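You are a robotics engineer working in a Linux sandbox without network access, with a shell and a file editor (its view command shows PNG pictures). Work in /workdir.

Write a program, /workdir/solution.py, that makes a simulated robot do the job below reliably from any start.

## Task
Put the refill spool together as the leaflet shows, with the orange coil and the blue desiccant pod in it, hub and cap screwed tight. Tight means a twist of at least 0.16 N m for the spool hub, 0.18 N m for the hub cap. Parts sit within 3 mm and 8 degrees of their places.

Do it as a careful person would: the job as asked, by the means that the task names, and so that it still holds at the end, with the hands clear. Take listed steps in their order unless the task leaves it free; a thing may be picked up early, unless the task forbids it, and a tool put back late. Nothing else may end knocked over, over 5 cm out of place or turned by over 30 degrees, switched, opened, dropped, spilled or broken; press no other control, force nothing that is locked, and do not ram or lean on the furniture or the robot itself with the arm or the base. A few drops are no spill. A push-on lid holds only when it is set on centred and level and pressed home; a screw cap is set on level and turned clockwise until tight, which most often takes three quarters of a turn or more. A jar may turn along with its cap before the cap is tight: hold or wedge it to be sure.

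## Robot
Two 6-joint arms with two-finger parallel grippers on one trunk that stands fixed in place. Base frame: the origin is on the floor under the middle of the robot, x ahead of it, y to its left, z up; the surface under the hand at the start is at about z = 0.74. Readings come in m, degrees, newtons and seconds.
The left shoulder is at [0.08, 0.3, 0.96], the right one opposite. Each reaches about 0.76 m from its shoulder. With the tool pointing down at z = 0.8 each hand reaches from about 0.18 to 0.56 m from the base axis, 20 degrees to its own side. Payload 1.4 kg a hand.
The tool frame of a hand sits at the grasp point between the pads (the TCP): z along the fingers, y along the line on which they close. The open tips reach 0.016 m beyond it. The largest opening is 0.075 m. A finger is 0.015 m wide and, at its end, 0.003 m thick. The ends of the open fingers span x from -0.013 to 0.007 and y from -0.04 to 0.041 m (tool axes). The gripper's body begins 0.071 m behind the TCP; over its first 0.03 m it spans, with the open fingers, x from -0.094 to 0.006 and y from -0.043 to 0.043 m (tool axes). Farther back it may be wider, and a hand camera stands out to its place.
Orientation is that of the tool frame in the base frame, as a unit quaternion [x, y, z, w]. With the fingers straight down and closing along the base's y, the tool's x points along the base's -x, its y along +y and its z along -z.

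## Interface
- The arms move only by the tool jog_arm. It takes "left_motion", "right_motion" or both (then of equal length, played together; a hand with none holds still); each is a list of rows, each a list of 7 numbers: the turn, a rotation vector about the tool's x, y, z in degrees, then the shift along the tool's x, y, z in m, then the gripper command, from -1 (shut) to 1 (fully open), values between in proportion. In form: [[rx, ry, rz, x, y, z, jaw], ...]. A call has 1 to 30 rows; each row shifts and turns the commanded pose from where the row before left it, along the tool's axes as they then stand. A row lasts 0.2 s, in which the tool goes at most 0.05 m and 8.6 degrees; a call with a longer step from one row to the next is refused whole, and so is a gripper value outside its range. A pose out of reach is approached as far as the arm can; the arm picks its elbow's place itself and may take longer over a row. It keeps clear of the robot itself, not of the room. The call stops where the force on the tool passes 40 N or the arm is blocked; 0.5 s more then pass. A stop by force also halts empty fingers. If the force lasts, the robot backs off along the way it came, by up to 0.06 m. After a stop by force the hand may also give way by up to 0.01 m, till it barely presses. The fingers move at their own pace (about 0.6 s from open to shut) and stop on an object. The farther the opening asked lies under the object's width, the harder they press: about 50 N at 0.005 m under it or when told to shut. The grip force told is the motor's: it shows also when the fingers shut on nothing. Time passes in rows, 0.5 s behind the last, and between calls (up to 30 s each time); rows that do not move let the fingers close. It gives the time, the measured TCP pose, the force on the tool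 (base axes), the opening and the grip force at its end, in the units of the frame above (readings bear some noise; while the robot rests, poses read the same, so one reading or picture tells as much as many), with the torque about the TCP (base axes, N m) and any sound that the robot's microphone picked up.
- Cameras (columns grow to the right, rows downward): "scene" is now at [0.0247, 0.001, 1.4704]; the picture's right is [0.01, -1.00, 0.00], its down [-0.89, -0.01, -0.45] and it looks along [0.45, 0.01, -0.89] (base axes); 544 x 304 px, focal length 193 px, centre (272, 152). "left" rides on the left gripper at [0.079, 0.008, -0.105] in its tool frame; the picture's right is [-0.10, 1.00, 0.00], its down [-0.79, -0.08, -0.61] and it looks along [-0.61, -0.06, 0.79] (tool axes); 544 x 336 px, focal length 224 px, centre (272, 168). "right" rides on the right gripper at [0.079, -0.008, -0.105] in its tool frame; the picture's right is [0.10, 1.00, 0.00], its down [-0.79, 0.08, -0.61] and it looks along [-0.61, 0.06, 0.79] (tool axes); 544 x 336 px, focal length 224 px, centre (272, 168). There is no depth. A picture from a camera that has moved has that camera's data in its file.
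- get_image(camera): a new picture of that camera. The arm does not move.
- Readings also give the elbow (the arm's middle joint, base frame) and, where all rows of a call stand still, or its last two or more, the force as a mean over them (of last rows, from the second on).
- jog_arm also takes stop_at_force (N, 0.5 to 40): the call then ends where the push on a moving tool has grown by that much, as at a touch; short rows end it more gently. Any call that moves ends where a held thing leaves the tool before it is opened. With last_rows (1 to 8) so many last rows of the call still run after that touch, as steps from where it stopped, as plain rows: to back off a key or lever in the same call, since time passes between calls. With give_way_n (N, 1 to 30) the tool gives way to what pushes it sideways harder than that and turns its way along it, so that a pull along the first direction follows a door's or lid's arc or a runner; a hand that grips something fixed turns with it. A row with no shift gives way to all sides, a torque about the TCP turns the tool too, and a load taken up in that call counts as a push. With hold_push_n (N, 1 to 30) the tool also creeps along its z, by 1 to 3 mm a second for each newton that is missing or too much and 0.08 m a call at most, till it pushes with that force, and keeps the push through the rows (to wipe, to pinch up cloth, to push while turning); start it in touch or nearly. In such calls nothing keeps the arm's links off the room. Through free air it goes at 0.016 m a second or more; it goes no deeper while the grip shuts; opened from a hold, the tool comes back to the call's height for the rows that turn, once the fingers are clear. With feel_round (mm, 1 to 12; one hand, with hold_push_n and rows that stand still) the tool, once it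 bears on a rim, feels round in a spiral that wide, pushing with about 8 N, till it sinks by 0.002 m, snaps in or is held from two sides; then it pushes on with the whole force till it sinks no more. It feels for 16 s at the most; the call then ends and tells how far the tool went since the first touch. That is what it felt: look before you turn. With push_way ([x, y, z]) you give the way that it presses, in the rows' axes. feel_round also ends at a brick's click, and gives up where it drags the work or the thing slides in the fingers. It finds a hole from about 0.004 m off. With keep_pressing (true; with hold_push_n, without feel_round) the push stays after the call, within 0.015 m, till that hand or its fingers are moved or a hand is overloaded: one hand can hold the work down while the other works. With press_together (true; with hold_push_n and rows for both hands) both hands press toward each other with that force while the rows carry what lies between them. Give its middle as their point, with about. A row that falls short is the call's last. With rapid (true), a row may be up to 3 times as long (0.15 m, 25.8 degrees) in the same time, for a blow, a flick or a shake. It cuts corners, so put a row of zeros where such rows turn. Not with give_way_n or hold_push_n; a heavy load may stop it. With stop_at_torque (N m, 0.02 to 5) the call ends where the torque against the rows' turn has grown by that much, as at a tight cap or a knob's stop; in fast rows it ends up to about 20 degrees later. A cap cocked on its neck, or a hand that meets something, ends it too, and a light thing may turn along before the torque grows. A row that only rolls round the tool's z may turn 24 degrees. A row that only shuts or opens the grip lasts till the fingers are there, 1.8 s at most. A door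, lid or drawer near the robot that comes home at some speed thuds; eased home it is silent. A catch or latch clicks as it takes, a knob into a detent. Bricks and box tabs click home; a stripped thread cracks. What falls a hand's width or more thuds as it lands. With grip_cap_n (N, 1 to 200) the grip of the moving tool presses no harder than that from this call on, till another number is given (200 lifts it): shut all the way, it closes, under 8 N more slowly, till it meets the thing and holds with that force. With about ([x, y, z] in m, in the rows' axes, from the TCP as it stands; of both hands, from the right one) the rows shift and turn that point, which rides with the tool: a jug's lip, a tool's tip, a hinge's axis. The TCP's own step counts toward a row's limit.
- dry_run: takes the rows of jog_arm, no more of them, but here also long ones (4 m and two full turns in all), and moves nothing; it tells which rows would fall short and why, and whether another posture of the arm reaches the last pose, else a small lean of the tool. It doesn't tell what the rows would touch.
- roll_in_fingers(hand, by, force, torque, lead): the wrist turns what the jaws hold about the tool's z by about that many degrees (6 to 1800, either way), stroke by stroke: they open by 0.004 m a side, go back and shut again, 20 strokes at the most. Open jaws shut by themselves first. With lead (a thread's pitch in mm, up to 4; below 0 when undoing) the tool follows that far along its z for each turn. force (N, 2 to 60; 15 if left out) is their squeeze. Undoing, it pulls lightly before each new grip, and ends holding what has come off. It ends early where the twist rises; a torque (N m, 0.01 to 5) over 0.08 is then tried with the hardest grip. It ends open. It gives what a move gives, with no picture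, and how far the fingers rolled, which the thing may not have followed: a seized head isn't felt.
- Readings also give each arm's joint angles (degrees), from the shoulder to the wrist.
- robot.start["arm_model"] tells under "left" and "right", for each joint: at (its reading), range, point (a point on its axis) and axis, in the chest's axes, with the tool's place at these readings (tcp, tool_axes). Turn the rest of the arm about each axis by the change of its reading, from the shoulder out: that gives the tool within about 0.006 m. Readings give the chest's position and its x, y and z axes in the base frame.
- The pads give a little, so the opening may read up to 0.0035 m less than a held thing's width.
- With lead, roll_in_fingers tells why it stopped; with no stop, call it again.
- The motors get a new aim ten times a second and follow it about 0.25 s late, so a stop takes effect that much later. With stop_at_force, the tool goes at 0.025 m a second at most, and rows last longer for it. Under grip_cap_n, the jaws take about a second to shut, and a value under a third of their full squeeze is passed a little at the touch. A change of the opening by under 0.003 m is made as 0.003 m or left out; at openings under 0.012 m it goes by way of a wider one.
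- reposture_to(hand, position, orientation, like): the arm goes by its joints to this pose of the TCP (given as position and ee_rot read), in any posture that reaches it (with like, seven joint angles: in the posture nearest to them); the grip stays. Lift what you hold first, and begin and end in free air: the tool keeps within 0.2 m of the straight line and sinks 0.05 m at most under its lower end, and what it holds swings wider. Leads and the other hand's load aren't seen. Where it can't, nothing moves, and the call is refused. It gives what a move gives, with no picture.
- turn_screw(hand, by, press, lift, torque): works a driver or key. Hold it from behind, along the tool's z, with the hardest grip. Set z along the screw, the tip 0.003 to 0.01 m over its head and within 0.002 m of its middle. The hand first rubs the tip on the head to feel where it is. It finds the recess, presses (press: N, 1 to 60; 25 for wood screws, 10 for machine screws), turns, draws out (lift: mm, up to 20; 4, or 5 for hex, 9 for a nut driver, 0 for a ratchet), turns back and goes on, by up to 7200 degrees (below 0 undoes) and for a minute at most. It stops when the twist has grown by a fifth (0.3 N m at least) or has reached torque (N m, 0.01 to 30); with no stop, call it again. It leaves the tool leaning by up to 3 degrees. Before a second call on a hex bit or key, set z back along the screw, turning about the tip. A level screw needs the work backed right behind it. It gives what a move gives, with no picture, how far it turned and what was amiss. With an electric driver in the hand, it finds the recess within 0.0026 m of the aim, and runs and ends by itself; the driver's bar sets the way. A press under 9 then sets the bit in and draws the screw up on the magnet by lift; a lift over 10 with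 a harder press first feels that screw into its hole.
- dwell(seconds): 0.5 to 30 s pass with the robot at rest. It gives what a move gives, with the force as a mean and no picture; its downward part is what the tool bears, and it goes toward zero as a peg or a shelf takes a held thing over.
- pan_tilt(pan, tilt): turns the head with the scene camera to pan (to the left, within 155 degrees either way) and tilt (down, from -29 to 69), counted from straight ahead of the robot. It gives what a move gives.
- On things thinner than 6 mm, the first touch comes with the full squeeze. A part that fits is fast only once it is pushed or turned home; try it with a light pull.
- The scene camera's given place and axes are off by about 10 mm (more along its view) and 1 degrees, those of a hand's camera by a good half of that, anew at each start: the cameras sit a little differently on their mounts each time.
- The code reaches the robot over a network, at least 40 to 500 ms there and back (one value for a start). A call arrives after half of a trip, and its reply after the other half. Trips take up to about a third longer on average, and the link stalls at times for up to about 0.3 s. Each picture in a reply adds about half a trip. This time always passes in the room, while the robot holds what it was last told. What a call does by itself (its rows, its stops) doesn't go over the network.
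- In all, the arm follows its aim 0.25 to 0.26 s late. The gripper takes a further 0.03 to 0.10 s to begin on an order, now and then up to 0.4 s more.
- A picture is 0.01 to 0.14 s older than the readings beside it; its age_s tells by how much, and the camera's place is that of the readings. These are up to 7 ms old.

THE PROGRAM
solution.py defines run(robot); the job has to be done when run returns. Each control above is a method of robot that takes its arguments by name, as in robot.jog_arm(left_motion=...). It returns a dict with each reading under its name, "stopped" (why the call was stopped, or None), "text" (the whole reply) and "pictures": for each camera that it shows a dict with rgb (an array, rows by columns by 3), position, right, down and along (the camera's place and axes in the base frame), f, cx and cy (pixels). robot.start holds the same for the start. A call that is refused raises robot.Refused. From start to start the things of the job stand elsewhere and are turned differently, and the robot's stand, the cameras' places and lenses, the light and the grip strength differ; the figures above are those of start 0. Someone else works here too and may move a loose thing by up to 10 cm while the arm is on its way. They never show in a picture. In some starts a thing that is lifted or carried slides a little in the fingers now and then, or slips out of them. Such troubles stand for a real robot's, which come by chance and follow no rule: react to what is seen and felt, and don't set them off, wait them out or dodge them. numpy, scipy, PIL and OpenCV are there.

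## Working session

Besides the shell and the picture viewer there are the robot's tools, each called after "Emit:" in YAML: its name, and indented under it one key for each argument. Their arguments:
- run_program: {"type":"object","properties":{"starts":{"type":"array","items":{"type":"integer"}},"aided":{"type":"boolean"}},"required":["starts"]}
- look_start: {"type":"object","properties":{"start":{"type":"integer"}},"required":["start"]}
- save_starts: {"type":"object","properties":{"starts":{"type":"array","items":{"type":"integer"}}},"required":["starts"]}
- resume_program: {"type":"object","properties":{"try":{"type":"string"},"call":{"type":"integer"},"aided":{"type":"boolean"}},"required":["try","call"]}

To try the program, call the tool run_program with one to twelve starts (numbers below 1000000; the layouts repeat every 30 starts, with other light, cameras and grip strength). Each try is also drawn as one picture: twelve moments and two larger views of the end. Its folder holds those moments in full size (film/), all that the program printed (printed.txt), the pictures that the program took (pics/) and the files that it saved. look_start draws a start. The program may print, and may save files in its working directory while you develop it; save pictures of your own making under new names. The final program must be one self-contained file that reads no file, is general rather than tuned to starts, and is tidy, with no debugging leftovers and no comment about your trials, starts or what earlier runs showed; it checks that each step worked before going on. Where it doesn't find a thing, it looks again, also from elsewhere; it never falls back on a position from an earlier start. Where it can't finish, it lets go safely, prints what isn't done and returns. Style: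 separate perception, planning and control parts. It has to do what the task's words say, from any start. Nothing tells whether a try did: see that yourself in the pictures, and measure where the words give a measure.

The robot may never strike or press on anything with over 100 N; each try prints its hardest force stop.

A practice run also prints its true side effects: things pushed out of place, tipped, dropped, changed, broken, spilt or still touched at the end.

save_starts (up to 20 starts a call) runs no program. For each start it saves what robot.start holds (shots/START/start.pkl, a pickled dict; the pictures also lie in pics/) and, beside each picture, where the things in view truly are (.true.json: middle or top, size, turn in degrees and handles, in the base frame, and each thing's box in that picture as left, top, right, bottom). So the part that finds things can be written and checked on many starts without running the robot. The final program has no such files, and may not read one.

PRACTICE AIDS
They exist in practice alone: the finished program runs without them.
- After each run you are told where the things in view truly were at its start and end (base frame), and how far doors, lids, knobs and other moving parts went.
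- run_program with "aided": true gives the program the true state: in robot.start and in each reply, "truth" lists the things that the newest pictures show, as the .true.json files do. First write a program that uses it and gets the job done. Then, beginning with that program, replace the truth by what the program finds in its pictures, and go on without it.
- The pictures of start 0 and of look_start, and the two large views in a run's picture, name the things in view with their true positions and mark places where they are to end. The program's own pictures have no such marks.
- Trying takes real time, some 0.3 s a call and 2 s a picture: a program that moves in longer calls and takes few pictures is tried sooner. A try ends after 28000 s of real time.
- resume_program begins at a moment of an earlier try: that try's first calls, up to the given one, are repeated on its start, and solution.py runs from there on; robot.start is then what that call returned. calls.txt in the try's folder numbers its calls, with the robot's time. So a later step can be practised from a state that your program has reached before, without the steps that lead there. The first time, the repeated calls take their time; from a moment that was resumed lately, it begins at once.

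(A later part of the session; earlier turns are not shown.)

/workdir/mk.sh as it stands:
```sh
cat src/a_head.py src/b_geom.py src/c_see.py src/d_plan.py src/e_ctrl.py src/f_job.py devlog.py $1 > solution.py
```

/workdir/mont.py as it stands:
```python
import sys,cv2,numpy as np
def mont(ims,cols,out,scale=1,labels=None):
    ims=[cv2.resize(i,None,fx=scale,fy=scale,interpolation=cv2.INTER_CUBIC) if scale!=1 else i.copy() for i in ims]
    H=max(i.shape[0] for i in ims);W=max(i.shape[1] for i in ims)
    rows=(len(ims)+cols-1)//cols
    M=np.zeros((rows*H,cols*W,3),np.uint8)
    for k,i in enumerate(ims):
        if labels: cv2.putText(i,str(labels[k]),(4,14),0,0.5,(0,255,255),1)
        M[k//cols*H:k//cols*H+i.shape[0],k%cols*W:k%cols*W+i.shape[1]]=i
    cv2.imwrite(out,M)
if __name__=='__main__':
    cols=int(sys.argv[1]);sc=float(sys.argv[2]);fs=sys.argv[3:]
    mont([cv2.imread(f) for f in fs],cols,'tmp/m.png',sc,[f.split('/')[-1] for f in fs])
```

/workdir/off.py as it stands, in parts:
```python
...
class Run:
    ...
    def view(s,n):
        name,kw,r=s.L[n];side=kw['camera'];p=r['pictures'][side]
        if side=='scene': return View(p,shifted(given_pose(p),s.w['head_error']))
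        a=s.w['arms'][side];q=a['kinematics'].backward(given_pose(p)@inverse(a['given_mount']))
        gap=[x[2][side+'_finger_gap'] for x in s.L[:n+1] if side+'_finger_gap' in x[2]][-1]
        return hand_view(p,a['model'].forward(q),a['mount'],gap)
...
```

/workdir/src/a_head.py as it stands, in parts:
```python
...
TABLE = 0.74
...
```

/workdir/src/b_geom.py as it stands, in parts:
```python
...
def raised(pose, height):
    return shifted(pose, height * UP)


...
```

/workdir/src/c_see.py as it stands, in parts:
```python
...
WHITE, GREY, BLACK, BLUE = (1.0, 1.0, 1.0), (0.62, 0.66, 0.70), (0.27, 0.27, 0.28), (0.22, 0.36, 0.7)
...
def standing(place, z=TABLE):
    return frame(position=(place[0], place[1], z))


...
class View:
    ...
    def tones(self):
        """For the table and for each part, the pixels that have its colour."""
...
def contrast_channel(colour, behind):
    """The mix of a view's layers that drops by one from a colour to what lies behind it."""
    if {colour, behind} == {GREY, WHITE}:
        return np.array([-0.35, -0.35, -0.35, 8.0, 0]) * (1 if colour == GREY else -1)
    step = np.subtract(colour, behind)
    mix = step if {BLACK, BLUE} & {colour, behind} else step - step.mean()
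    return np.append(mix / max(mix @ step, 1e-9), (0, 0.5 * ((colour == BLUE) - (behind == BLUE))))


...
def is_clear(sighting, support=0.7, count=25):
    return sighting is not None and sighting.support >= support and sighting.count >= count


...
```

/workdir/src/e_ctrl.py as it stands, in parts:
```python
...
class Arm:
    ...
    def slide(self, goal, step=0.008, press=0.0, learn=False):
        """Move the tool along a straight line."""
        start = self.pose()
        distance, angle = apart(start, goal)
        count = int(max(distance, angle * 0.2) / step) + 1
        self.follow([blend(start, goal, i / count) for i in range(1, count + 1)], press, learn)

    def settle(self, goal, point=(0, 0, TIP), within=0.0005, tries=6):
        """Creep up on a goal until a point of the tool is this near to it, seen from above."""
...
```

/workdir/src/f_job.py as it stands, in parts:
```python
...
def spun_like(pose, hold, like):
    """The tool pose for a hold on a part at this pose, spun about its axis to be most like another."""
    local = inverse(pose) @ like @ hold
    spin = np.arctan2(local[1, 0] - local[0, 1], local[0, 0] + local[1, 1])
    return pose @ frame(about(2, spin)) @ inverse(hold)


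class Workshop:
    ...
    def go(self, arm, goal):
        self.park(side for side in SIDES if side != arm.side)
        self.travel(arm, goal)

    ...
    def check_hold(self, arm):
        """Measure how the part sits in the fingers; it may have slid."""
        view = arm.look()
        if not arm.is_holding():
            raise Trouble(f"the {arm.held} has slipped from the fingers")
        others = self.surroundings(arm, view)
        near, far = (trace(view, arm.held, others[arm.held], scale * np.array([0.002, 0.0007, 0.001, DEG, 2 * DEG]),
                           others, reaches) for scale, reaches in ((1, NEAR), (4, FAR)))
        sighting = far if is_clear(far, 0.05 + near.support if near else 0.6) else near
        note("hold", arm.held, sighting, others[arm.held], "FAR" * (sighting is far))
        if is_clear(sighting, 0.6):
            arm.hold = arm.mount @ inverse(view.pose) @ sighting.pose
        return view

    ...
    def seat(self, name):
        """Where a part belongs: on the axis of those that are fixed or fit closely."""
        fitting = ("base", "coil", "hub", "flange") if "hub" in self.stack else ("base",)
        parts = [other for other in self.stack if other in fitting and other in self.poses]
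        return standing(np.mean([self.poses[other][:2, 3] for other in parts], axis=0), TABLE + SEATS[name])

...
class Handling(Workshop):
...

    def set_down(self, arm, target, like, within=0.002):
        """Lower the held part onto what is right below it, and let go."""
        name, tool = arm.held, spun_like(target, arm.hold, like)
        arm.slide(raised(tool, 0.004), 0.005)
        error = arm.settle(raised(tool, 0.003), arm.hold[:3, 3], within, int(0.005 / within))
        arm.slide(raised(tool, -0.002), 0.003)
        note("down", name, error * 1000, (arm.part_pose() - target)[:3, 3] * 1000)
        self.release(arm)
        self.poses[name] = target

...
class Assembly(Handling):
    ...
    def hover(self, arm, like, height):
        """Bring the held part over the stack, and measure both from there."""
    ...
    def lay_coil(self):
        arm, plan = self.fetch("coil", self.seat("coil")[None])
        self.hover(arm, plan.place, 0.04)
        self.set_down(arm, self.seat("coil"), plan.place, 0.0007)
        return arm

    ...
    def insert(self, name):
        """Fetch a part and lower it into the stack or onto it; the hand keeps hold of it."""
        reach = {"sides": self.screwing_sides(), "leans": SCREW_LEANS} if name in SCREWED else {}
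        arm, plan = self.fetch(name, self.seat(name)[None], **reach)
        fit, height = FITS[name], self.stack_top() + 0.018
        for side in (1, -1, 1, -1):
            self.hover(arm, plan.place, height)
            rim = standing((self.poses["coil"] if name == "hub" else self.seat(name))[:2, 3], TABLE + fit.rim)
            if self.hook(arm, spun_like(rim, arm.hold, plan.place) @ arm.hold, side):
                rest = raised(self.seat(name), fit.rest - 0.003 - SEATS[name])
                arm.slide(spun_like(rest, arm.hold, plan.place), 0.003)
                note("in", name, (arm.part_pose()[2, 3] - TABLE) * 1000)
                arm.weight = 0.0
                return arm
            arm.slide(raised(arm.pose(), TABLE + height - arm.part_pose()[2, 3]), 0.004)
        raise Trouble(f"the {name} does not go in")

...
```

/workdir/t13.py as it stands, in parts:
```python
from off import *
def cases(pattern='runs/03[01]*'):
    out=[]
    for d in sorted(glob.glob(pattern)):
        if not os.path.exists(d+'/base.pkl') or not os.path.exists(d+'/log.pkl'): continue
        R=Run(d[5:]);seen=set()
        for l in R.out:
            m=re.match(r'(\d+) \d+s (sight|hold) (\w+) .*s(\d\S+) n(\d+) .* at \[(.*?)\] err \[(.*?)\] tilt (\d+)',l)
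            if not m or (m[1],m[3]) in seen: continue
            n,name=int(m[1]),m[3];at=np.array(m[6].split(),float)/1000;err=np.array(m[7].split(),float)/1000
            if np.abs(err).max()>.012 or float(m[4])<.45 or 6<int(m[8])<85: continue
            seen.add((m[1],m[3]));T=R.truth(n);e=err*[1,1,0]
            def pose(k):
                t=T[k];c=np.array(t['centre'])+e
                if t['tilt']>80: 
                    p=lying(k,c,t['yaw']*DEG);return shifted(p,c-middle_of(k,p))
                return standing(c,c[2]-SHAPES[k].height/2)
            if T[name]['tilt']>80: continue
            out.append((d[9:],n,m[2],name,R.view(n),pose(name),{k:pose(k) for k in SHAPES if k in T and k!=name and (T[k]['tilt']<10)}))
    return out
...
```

```bash
cd /workdir && awk '$1>=262 && $1<=296' runs/035_start2/out.txt | cut -c1-140; echo; awk '$1>=276 && $1<=300' runs/035_start3/out.txt | cut -c1-140; echo;  awk '$1>=120 && $1<=160' runs/035_start11/out.txt | cut -c1-140; echo;  awk '$1>=398 && $1<=432' runs/035_start0/out.txt | cut -c1-140
```

```text
263 574s sight pod s0.95 n74 [-0.  -0.2 -0.2  0.  -0.1] at [ 411.5 -340.8  765.2] err [-1. -2.  0.] tilt 0
265 579s grip pod [ 0.24  0.13 -0.82] 0.0276 15.5
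267 582s hold pod  s1.00 n59 [-1.  -0.4  1.6  0.2 -2.7] at [ 411.8 -341.4  798.9] err [-3. -2.  2.] tilt 0
269 586s hold pod FAR s0.75 n48 [-11.7   0.2   4.3   0.9  14.9] at [348.1 -36.6 846.4] err [-9. -6.  6.] tilt 3
269 586s sight base s1.00 n29 [-0.8  2.5  1.   0.   0. ] at [352.7 -30.5 749.5] err [-3. -0.  1.] tilt 0
269 586s sight coil s0.92 n81 [-1.   1.3  1.7  0.1 -0.1] at [352.  -30.6 762.4] err [-4. -2.  1.] tilt 0
269 586s sight hub s0.79 n27 [0.9 2.5 0.2 0.1 0.1] at [353.4 -30.3 775.2] err [-3. -0.  0.] tilt 0
278 613s hook pod 1 [ 0.33 -0.45 -0.76] [-0.41 -0.08 -4.96] depth [-8.9  -5.21 -3.33]
281 618s hold pod FAR s0.92 n57 [ 4.8  0.3 -1.  -0.2 -7.6] at [355.5 -28.2 844.5] err [-7. -3.  2.] tilt 4
281 618s sight base none
281 618s sight coil s0.90 n56 [ 0.4  1.7  1.4  0.1 -0. ] at [352.4 -28.9 762.1] err [-5. -1.  1.] tilt 0
281 618s sight hub s0.75 n63 [ 0.1  0.9  0.8 -0.   0.1] at [353.5 -29.3 775.8] err [-4. -0.  1.] tilt 0
294 649s hook pod -1 [-0.13  1.21  0.53] [-0.32  0.85 -1.31] depth [ 0.09  0.52 10.96]
295 652s in pod 26.2225

277 562s hold pod  s0.85 n52 [ 0.8 -0.6 -0.2 -0.4  0.5] at [477.2  65.5 795.1] err [ 2. -2.  2.] tilt 0
279 565s hold pod FAR s0.70 n45 [-7.9  0.6  3.4  1.3  6.1] at [460.1 202.7 846.9] err [-2.  1.  6.] tilt 1
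279 565s sight base s0.94 n45 [ 0.5  0.6 -1.9 -0.  -0. ] at [465.6 202.8 751.4] err [ 3. -0.  3.] tilt 0
279 565s sight coil s0.98 n95 [ 0.3  1.3  3.4  0.2 -0.1] at [464.4 203.4 764.1] err [ 1. -1.  3.] tilt 0
279 565s sight hub s0.95 n60 [ 1.6  0.5  1.6 -0.1  0.1] at [466.7 202.3 776.6] err [ 4. -1.  2.] tilt 0
292 596s hook pod 1 [-0.41  0.73 -1.03] [-0.66  0.44 -4.82] depth [-6.19  5.86 -4.11]
295 601s hold pod  s0.78 n49 [ 0.7 -0.3 -0.1 -0.3 -2.6] at [467.  201.7 844.4] err [-0. -0.  4.] tilt 2
295 601s sight base s0.92 n22 [ 1.3 -0.3 -2.  -0.  -0. ] at [466.9 202.5 751.3] err [ 3. -0.  3.] tilt 0
295 601s sight coil s0.98 n84 [ 1.3 -0.2  2.9  0.2 -0.1] at [465.7 203.2 763.6] err [ 2. -1.  3.] tilt 0
295 601s sight hub s0.89 n70 [ 1.7 -0.2  0.8  0.1  0. ] at [468.4 201.9 775.8] err [ 4. -1.  1.] tilt 0

121 263s grip hub [-1.12  0.47  1.22] 0.0394 54.6
123 266s hold hub  s0.94 n106 [ 0.2 -0.   0.6  0.5  0. ] at [470.1 277.1 795.4] err [-11.   6.  -1.] tilt 0
125 270s hold hub  s0.79 n89 [-0.6 -0.3  0.5 -0.2  0. ] at [487.4 108.  818.8] err [-10.   5.  -0.] tilt 2
125 270s sight base s0.96 n44 [-0.1  0.4  0.1  0.   0. ] at [487.6 110.7 749.4] err [-10.   6.   1.] tilt 0
125 270s sight coil s0.95 n88 [-0.1  1.4  1.2  0.   0.1] at [487.6 111.7 761.9] err [-11.   6.   1.] tilt 0
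135 295s hook hub 1 [-0.66  0.73  0.07] [-0.37 -0.03 -0.22] depth [-5.01 -1.43  0.52]
138 300s hold hub  s0.83 n94 [-0.2  0.   0.1  0.   0.1] at [492.3 113.  822.5] err [-11.   4.  -0.] tilt 2
138 300s sight base s0.97 n37 [-0.2 -1.4 -0.1 -0.   0. ] at [487.4 109.3 749.2] err [-11.   4.   1.] tilt 0
138 300s sight coil s0.96 n89 [-0.1 -1.4  0.9  0.   0. ] at [487.5 110.4 761.6] err [-12.   4.   1.] tilt 0
145 321s hook hub -1 [ 0.52 -0.79  0.23] [-1.1   0.38 -0.68] depth [-3.81  1.41  1.17]
148 326s hold hub  s0.78 n88 [-0.  0.  0. -0. -0.] at [489.9 108.9 821.3] err [-10.   5.   0.] tilt 2
148 326s sight base s0.97 n39 [0.5 0.8 0.1 0.  0. ] at [487.9 110.1 749.3] err [-11.   5.   1.] tilt 0
148 326s sight coil s0.96 n87 [ 0.5  0.7  1.   0.1 -0. ] at [488.  111.  761.7] err [-11.   6.   1.] tilt 0
159 352s hook hub 1 [ 0.68 -0.12  2.77] [-0.06  0.48 -0.34] depth [-0.18  0.46 13.05]
160 355s in hub 11.9676

398 842s grip cap [-2.14  0.73 -1.17] 0.049 49.8
400 844s hold cap  s0.98 n56 [-0.   0.4 -0.2 -0.9 -0.6] at [400.1  79.2 778.1] err [-4. -3.  0.] tilt 0
402 848s hold cap  s1.00 n57 [-1.4  0.1  0.9  0.2  0.8] at [408.2 240.7 837. ] err [-5. -1.  1.] tilt 1
402 848s sight base s0.69 n11 [-0.1  0.6  0.1  0.   0. ] at [406.  242.1 748.6] err [-5. -1.  1.] tilt 0
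402 848s sight coil none
402 848s sight hub s0.98 n46 [-0.4  0.8  1.9 -0.   0. ] at [405.5 242.3 776.9] err [-6. -1.  2.] tilt 0
402 848s sight flange s0.89 n89 [0.1 0.5 1.5 0.1 0.3] at [405.9 241.9 785.5] err [-5. -1.  1.] tilt 0
415 879s hook cap 1 [-2.02  1.38 -1.07] [-2.94  0.98 -0.49] depth [-5.3   1.19 -0.38]
418 884s hold cap  s1.00 n58 [-0.3  0.1  0.3  0.1  0.5] at [407.4 242.7 833.9] err [-6. -0.  1.] tilt 1
418 884s sight base s1.00 n18 [ 0.6 -1.7  0.4 -0.   0. ] at [406.4 240.5 748.9] err [-5. -2.  1.] tilt 0
418 884s sight coil none
418 884s sight hub s0.97 n39 [ 0.4 -1.4  2.  -0.   0. ] at [405.9 240.9 777. ] err [-5. -1.  2.] tilt 0
418 884s sight flange s0.93 n86 [ 0.4 -1.5  1.3 -0.1  0.2] at [406.3 240.5 785.3] err [-5. -1.  1.] tilt 0
431 914s hook cap -1 [-0.74  0.74  0.03] [-2.6  1.5 -0.5] depth [-0.79  1.05  6.12]
432 916s in cap 55.8842
```

```bash
cd /workdir && cat > t12.py <<'EOF'
from off import *
ims=[];lab=[]
for d,ns in (('035_start2',(267,269,281)),('035_start3',(277,279,295))):
    R=Run(d)
    for n in ns:
        im=cv2.imread('runs/%s/v%03d_hold_pod.jpg'%(d,n))[60:520,330:790];ims.append(im);lab.append('%s %d'%(d,n))
        v=R.view(n);m=cv2.resize(v.tones['pod'].astype(np.uint8)*255,None,fx=2,fy=2)[60:520,330:790];b=cv2.resize(np.clip(v.blueness*300+100,0,255).astype(np.uint8),None,fx=2,fy=2)[60:520,330:790]
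        ims.append(np.dstack([b,b,np.maximum(b,m)]));lab.append('')
mont(ims,4,'tmp/m.png',1,lab)
EOF
python3 t12.py
```

```text
(no output)
```

View /workdir/tmp/m.png

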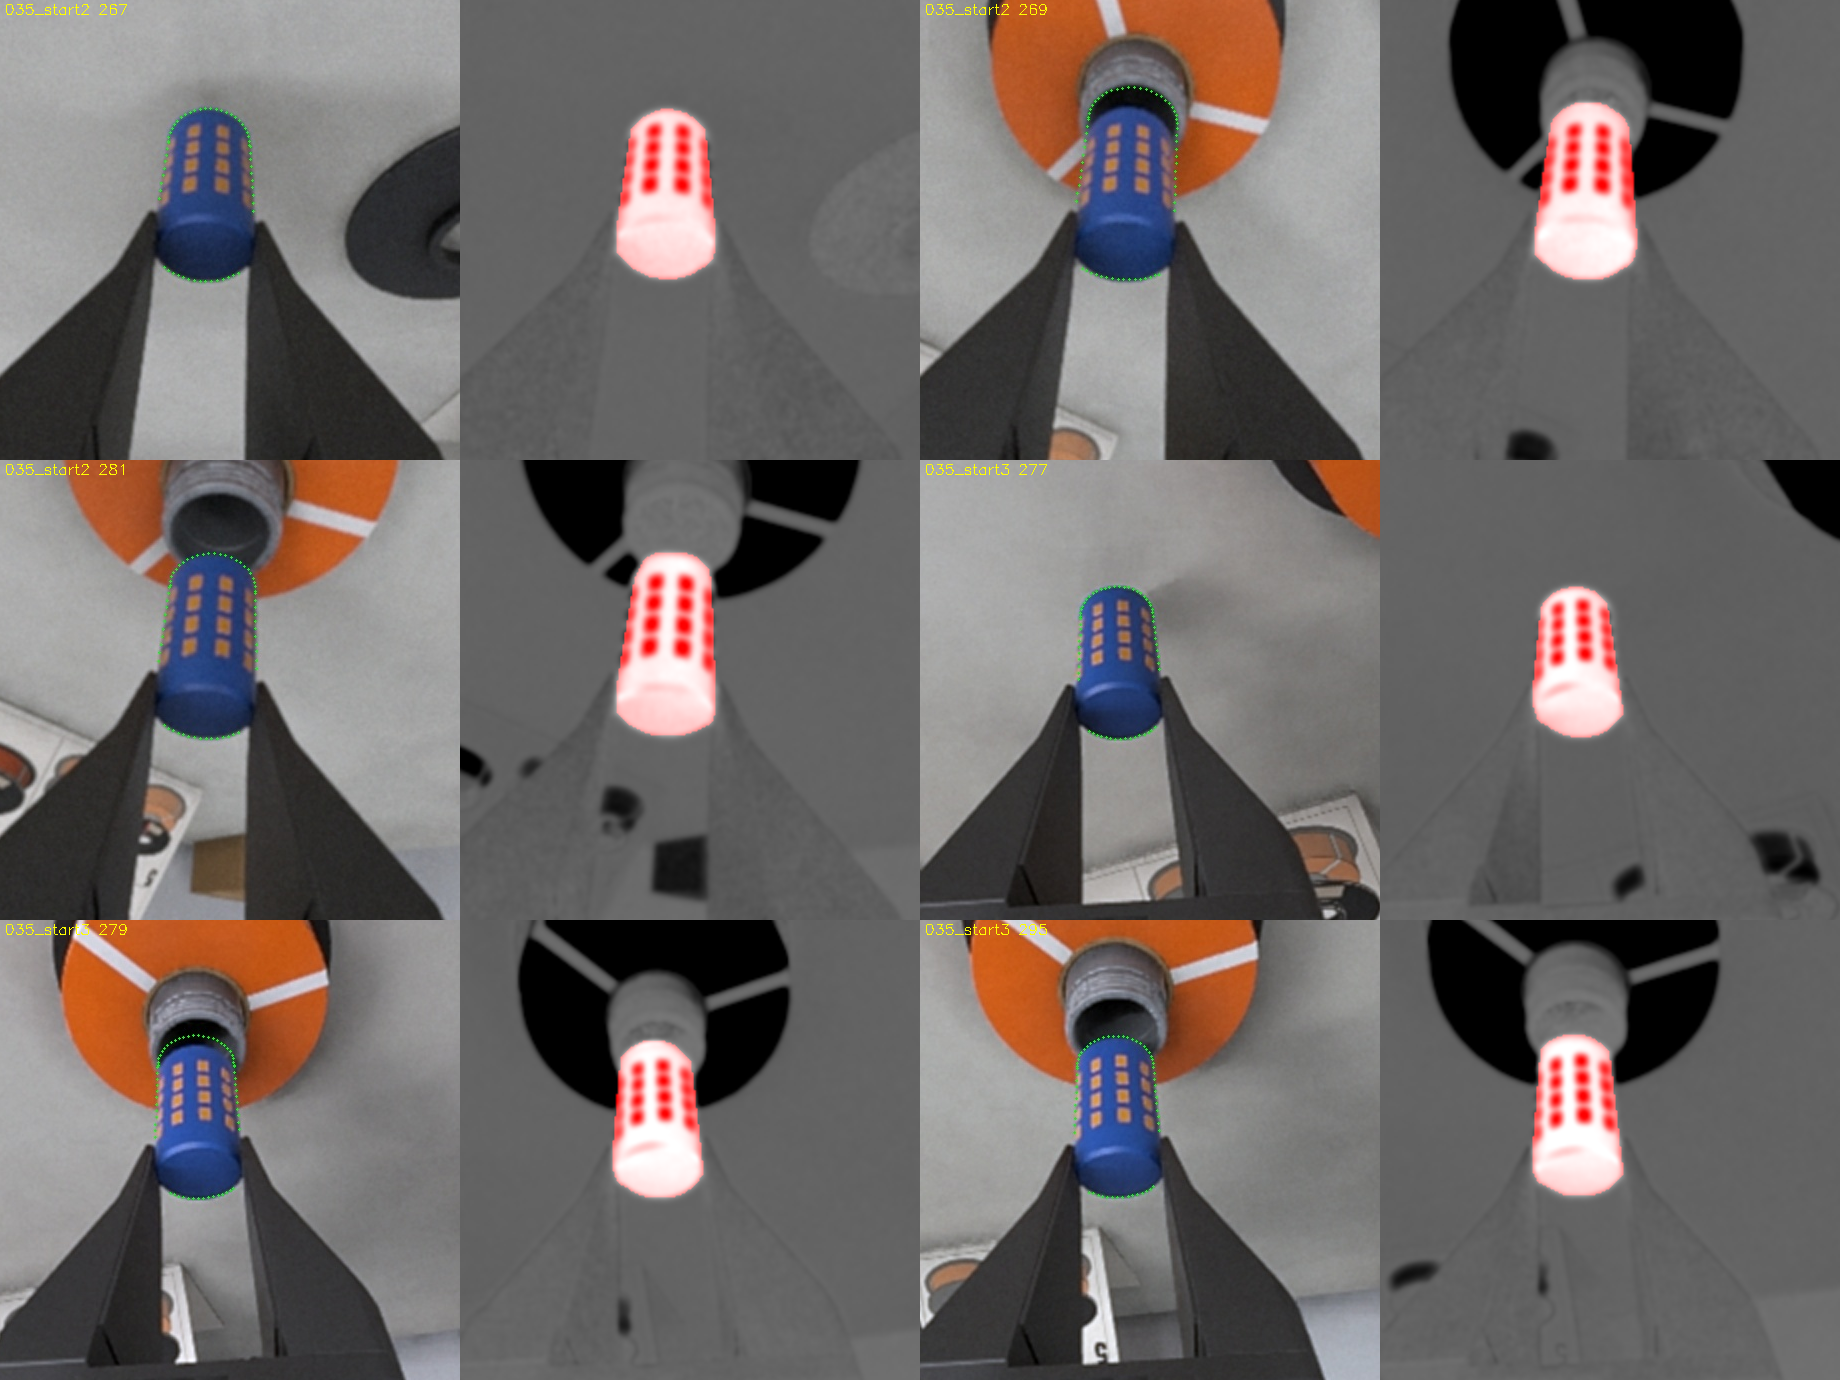

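```bash
cd /workdir && sed -i "s#runs/03\[01\]\*#runs/03[015]*#" t13.py && python3 t13.py | grep -E "pod|hub|cap" && cat > sub.py <<'EOF'
def sub(f,pairs):
    s=open(f).read()
    for a,b in pairs:
        assert s.count(a)==1,(f,a,s.count(a))
        s=s.replace(a,b)
    open(f,'w').write(s)
EOF
python3 - <<'EOF'
from sub import sub
sub('src/c_see.py',[
('''    mix = step if {BLACK, BLUE} & {colour, behind} else step - step.mean()
    return np.append(mix / max(mix @ step, 1e-9), (0, 0.5 * ((colour == BLUE) - (behind == BLUE))))
''','''    pod = 0.5 * ((colour == BLUE) - (behind == BLUE))
    mix = step if BLACK in (colour, behind) and not pod else step - step.mean()
    return np.append((1 - abs(pod)) * mix / max(mix @ step, 1e-9), (0, pod))
''')])
sub('src/f_job.py',[
('sighting = far if is_clear(far, 0.05 + near.support if near else 0.6) else near','sighting = far if is_clear(far, max(0.7, 0.1 + near.support if near else 0)) else near'),
('''    def set_down(self, arm, target, like, within=0.002):
        """Lower the held part onto what is right below it, and let go."""
        name, tool = arm.held, spun_like(target, arm.hold, like)
        arm.slide(raised(tool, 0.004), 0.005)
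        error = arm.settle(raised(tool, 0.003), arm.hold[:3, 3], within, int(0.005 / within))
''','''    def set_down(self, arm, target, like, clear=0.003, within=0.002):
        """Line the held part up this far over its place, lower it and let go."""
        name, tool = arm.held, spun_like(target, arm.hold, like)
        arm.slide(raised(tool, clear + 0.001), 0.005)
        error = arm.settle(raised(tool, clear), arm.hold[:3, 3], within, int(0.005 / within))
'''),
('self.set_down(arm, self.seat("coil"), plan.place, 0.0007)','self.set_down(arm, self.seat("coil"), plan.place, 0.0075, 0.0007)'),
('''        for side in (1, -1, 1, -1):
            self.hover(arm, plan.place, height)
            rim = standing((self.poses["coil"] if name == "hub" else self.seat(name))[:2, 3], TABLE + fit.rim)
''','''        for side, ahead in ((1, 0), (-1, 0), (1, 0.0015), (-1, -0.0015)):
            self.hover(arm, plan.place, height)
            axis = (self.poses["coil"] if name == "hub" else self.seat(name))[:2, 3]
            rim = standing(axis + ahead * plan.place[:2, 0], TABLE + fit.rim)
'''),
])
EOF
python3 t13.py | grep -E "pod|hub|cap"
```

```text
Still running in the background as job /tmp/bash_jobs.1000/c19c1f962403 (pid 6594).
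```

```bash
J=/tmp/bash_jobs.1000/c19c1f962403; ls $J; cat $J/rc; tail -30 $J/stdout; tail -5 $J/stderr; ps aux --sort=-%cpu | head -5
```

```text
Shell command timed out.
Tool interaction exceeded 880.0 seconds.
```

```bash
cd /workdir; ls; wc -l src/*; cat mk.sh; cat sub.py
```

```text
(no output)
```

```bash

```

```text
(no output)
```

```bash
free -m; ps aux --sort=-%mem | head -5; cd /workdir; ls; wc -l src/*; cat mk.sh; cat sub.py
```

```text
               total        used        free      shared  buff/cache   available
Mem:            3984         254        3816          13          75        3730
Swap:              0           0           0
USER       PID %CPU %MEM    VSZ   RSS TTY      STAT START   TIME COMMAND
root         1  0.2  0.3  66988 12812 ?        S<Ll 15:15   1:11 /process_api --firecracker-init --addr 0.0.0.0:2024 --max-ws-buffer-size 32768 --block-local-connections --log-vsock-port 5002 --control-vsock-port 5001 --listen-vsock-port 2024 --tcp-readiness-only --auth-required
agent     6837  0.0  0.1   5392  4264 ?        Ss   22:51   0:00 bash /dev/fd/3
agent     6852  0.0  0.1   7112  4232 ?        R    22:51   0:00 ps aux --sort=-%mem
d2.py
dev.py
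devlog.py
exp1.py
exp10.py
exp11.py
exp12.py
exp13.py
exp2.py
exp3.py
exp4.py
exp5.py
exp6.py
exp7.py
exp8.py
exp9.py
full.py
kin.py
kin0.py
lib0.py
mk.sh
mont.py
off.py
pics
plot.py
runs
shots
solution.py
src
start0
summ.py
t1.py
t10.py
t11.py
t12.py
t13.py
t14.py
t2.py
t3.py
t4.py
t5.py
t6.py
t7.py
t8.py
t9.py
tmp
twists.py
vis0.py
   30 src/a_head.py
  182 src/b_geom.py
  567 src/c_see.py
  281 src/d_plan.py
  192 src/e_ctrl.py
  616 src/f_job.py
 1868 total
cat src/a_head.py src/b_geom.py src/c_see.py src/d_plan.py src/e_ctrl.py src/f_job.py devlog.py $1 > solution.pycat: sub.py: No such file or directory
```

```bash
cd /workdir; cat src/a_head.py src/b_geom.py
```

```text
"""Assemble the refill spool: base, coil, hub (screwed), pod, top flange, cap (screwed).

The file has five parts: geometry, perception, planning, control and the job itself.
Lengths are in metres, angles in radians, poses are 4 x 4 matrices in the base frame.
"""
from collections import namedtuple
from contextlib import suppress
from functools import cached_property
from itertools import product

import cv2
import numpy as np
from scipy import ndimage
from scipy.spatial.transform import Rotation

DEG = np.pi / 180
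UP = np.array([0.0, 0.0, 1.0])
TABLE = 0.74
SIDES = ("left", "right")
SIGN = {"left": 1, "right": -1}


class Trouble(Exception):
    """A step did not work out."""


class OutOfReach(Trouble):
    """No arm gets to a place."""


# ======================================================================================
# Geometry
# ======================================================================================

def unit(v):
    return v / np.linalg.norm(v, axis=-1, keepdims=True)


def wrap(angle):
    return (angle + np.pi) % (2 * np.pi) - np.pi


def turn(rotvec):
    return Rotation.from_rotvec(rotvec).as_matrix()


def turn_of(matrix):
    return Rotation.from_matrix(matrix).as_rotvec()


def about(axis, angle):
    """Rotation matrices about axis 0, 1 or 2 for an angle or an array of angles."""
    angle = np.asarray(angle, float)
    i, j = (axis + 1) % 3, (axis + 2) % 3
    matrix = np.zeros(angle.shape + (3, 3))
    matrix[..., axis, axis] = 1
    matrix[..., i, i] = matrix[..., j, j] = np.cos(angle)
    matrix[..., j, i] = np.sin(angle)
    matrix[..., i, j] = -np.sin(angle)
    return matrix


def frame(rotation=np.eye(3), position=(0, 0, 0)):
    rotation, position = np.asarray(rotation, float), np.asarray(position, float)
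    pose = np.zeros(np.broadcast_shapes(rotation.shape[:-2], position.shape[:-1]) + (4, 4))
    pose[..., :3, :3], pose[..., :3, 3], pose[..., 3, 3] = rotation, position, 1
    return pose


def small_frame(six):
    """The pose with shift six[:3] and rotation vector six[3:]."""
    return frame(turn(six[3:6]), six[:3])


def inverse(pose):
    return np.linalg.inv(pose)


def carry(pose, points):
    """Points given in a pose's own frame, seen from outside."""
    return points @ np.swapaxes(pose[..., :3, :3], -1, -2) + pose[..., None, :3, 3]


def shifted(pose, shift):
    return frame(pose[..., :3, :3], pose[..., :3, 3] + shift)


def raised(pose, height):
    return shifted(pose, height * UP)


def blend(a, b, share):
    rotation = a[:3, :3] @ turn(share * turn_of(a[:3, :3].T @ b[:3, :3]))
    return frame(rotation, a[:3, 3] + share * (b[:3, 3] - a[:3, 3]))


def apart(a, b):
    """Distance and angle between two poses."""
    return np.linalg.norm(a[:3, 3] - b[:3, 3]), np.linalg.norm(turn_of(a[:3, :3].T @ b[:3, :3]))


def swing(start, end):
    """The least rotation that takes one unit vector to another."""
    normal = np.cross(start, end)
    sine = np.linalg.norm(normal)
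    if sine < 1e-9:
        return np.eye(3) if start @ end > 0 else about(0, np.pi)
    return turn(normal / sine * np.arctan2(sine, start @ end))


def tool_axes(yaw, lean):
    """Fingers down, facing along yaw and leaning forward (away from the camera) by lean."""
    return about(2, yaw) @ about(1, np.pi - np.asarray(lean, float))


class Kinematics:
    """Closed-form kinematics of one arm, with angles counted from its square posture."""

    SQUARE = np.array([0, 0, 90, 90, 90, 0]) * DEG

    def __init__(self, model, chest):
        joints = [i for i, axis in enumerate(model["axis"]) if np.linalg.norm(axis) > 0.5]
        pose, points = frame(position=chest), []
        for i, square in zip(joints, self.SQUARE):
            point = np.array(model["point"][i])
            points.append(carry(pose, point[None])[0])
            rotation = turn(unit(np.array(model["axis"][i])) * (square - model["at"][i] * DEG))
            pose = pose @ frame(rotation, point - rotation @ point)
        tcp = carry(pose, np.array([model["tcp"]]))[0]
        self.root = np.append(points[0][:2], points[1][2])
        wrist = np.array([points[5][0], points[5][1], points[4][2]])
        self.links = np.diff([self.root, points[1], points[2], points[3], wrist], axis=0) * [1, 0, 1]
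        self.hand = tool_axes(0, 0).T @ (tcp - wrist) * [1, 0, 1]
        self.limits = np.array([model["range"][i] for i in joints]) * DEG - self.SQUARE[:, None]
        self.straight = np.arctan2(self.links[2, 2], self.links[2, 0]) - np.pi / 2

    def _chain(self, q):
        """Points on the six axes, the axes' directions and the tool pose."""
        q = np.asarray(q, float)
        plane = about(2, q[..., 0])
        pitches = np.cumsum(q[..., 1:4], axis=-1)
        turns = [plane] + [plane @ about(1, pitches[..., i]) for i in range(3)]
        points = [self.root + 0 * q[..., :3]]
        for rotation, link in zip(turns, self.links):
            points.append(points[-1] + rotation @ link)
        wrist = turns[3] @ about(0, q[..., 4])
        rotation = wrist @ about(2, q[..., 5]) @ tool_axes(0, 0)
        axes = [plane[..., 2]] + [plane[..., 1]] * 3 + [wrist[..., 0], wrist[..., 2]]
        return points + points[-1:], axes, frame(rotation, points[-1] + rotation @ self.hand)

    def forward(self, q):
        return self._chain(q)[2]

    def joint_torques(self, q, point, force, torque=np.zeros(3)):
        """What each joint has to give for a force at a point, and a torque."""
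        points, axes, _ = self._chain(q)
        return np.array([a @ (np.cross(point - p, force) + torque) for p, a in zip(points, axes)])

    def backward(self, pose):
        """Joint angles for poses (elbow up); the elbow is straight where they are too far."""
        rotation = pose[..., :3, :3]
        wrist = pose[..., :3, 3] - rotation @ self.hand - self.root
        heading = np.arctan2(wrist[..., 1], wrist[..., 0])
        local = about(2, -heading) @ rotation @ tool_axes(0, 0).T
        pitch = np.arctan2(local[..., 0, 2], local[..., 2, 2])
        tilt = -np.arcsin(np.clip(local[..., 1, 2], -1, 1))
        roll = np.arctan2(local[..., 1, 0], local[..., 1, 1])
        drop = about(1, pitch) @ self.links[3]
        out = np.hypot(wrist[..., 0], wrist[..., 1]) - self.links[0, 0] - drop[..., 0]
        up = wrist[..., 2] - drop[..., 2]
        upper, fore = np.linalg.norm(self.links[1:3], axis=1)
        bend = np.arccos(np.clip((out ** 2 + up ** 2 - upper ** 2 - fore ** 2) / (2 * upper * fore), -1, 1))
        shoulder = np.arctan2(out, up) - np.arctan2(fore * np.sin(bend), upper + fore * np.cos(bend))
        elbow = bend + self.straight
        return np.stack([heading, shoulder, elbow, pitch - shoulder - elbow, tilt, roll], axis=-1)

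    def margin(self, q):
        """How far joint angles stay from their limits and from the stretched elbow."""
        to_limits = np.minimum(q - self.limits[:, 0], self.limits[:, 1] - q).min(axis=-1)
        return np.minimum(to_limits, 0.5 * (q[..., 2] - self.straight - 12 * DEG))


class ArmModel:
    """Kinematics plus the errors of the readings: joint zeros, a misplaced root and hand."""

    SPREAD = np.concatenate([np.array([0.7, 1.2, 1.2, 3, 3, 3]) * DEG,
                             [0.012, 0.008, 0.008, 0.5 * DEG, 1.0 * DEG, 0.5 * DEG],
                             [0.001, 0.001, 0.003, 0.4 * DEG, 0.4 * DEG, 0.4 * DEG]])

    def __init__(self, kinematics, errors=np.zeros(18)):
        self.kinematics, self.errors = kinematics, errors
        root = frame(position=kinematics.root)
        self._root = root @ small_frame(errors[6:12]) @ inverse(root)
        self._hand = small_frame(errors[12:18])

    def forward(self, q):
        return self._root @ self.kinematics.forward(q + self.errors[:6]) @ self._hand

    def backward(self, pose):
        return self.kinematics.backward(inverse(self._root) @ pose @ inverse(self._hand)) - self.errors[:6]

    def margin(self, pose):
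        """Room in the joints at tool poses; below zero they are out of reach."""
        q = self.backward(pose)
        return np.minimum(self.kinematics.margin(q), self.kinematics.margin(q + self.errors[:6]))

    def heading(self, point):
        """The direction in which the arm points to get to a place."""
        way = np.asarray(point)[..., :2] - self.kinematics.root[:2]
        return np.arctan2(way[..., 1], way[..., 0])
```

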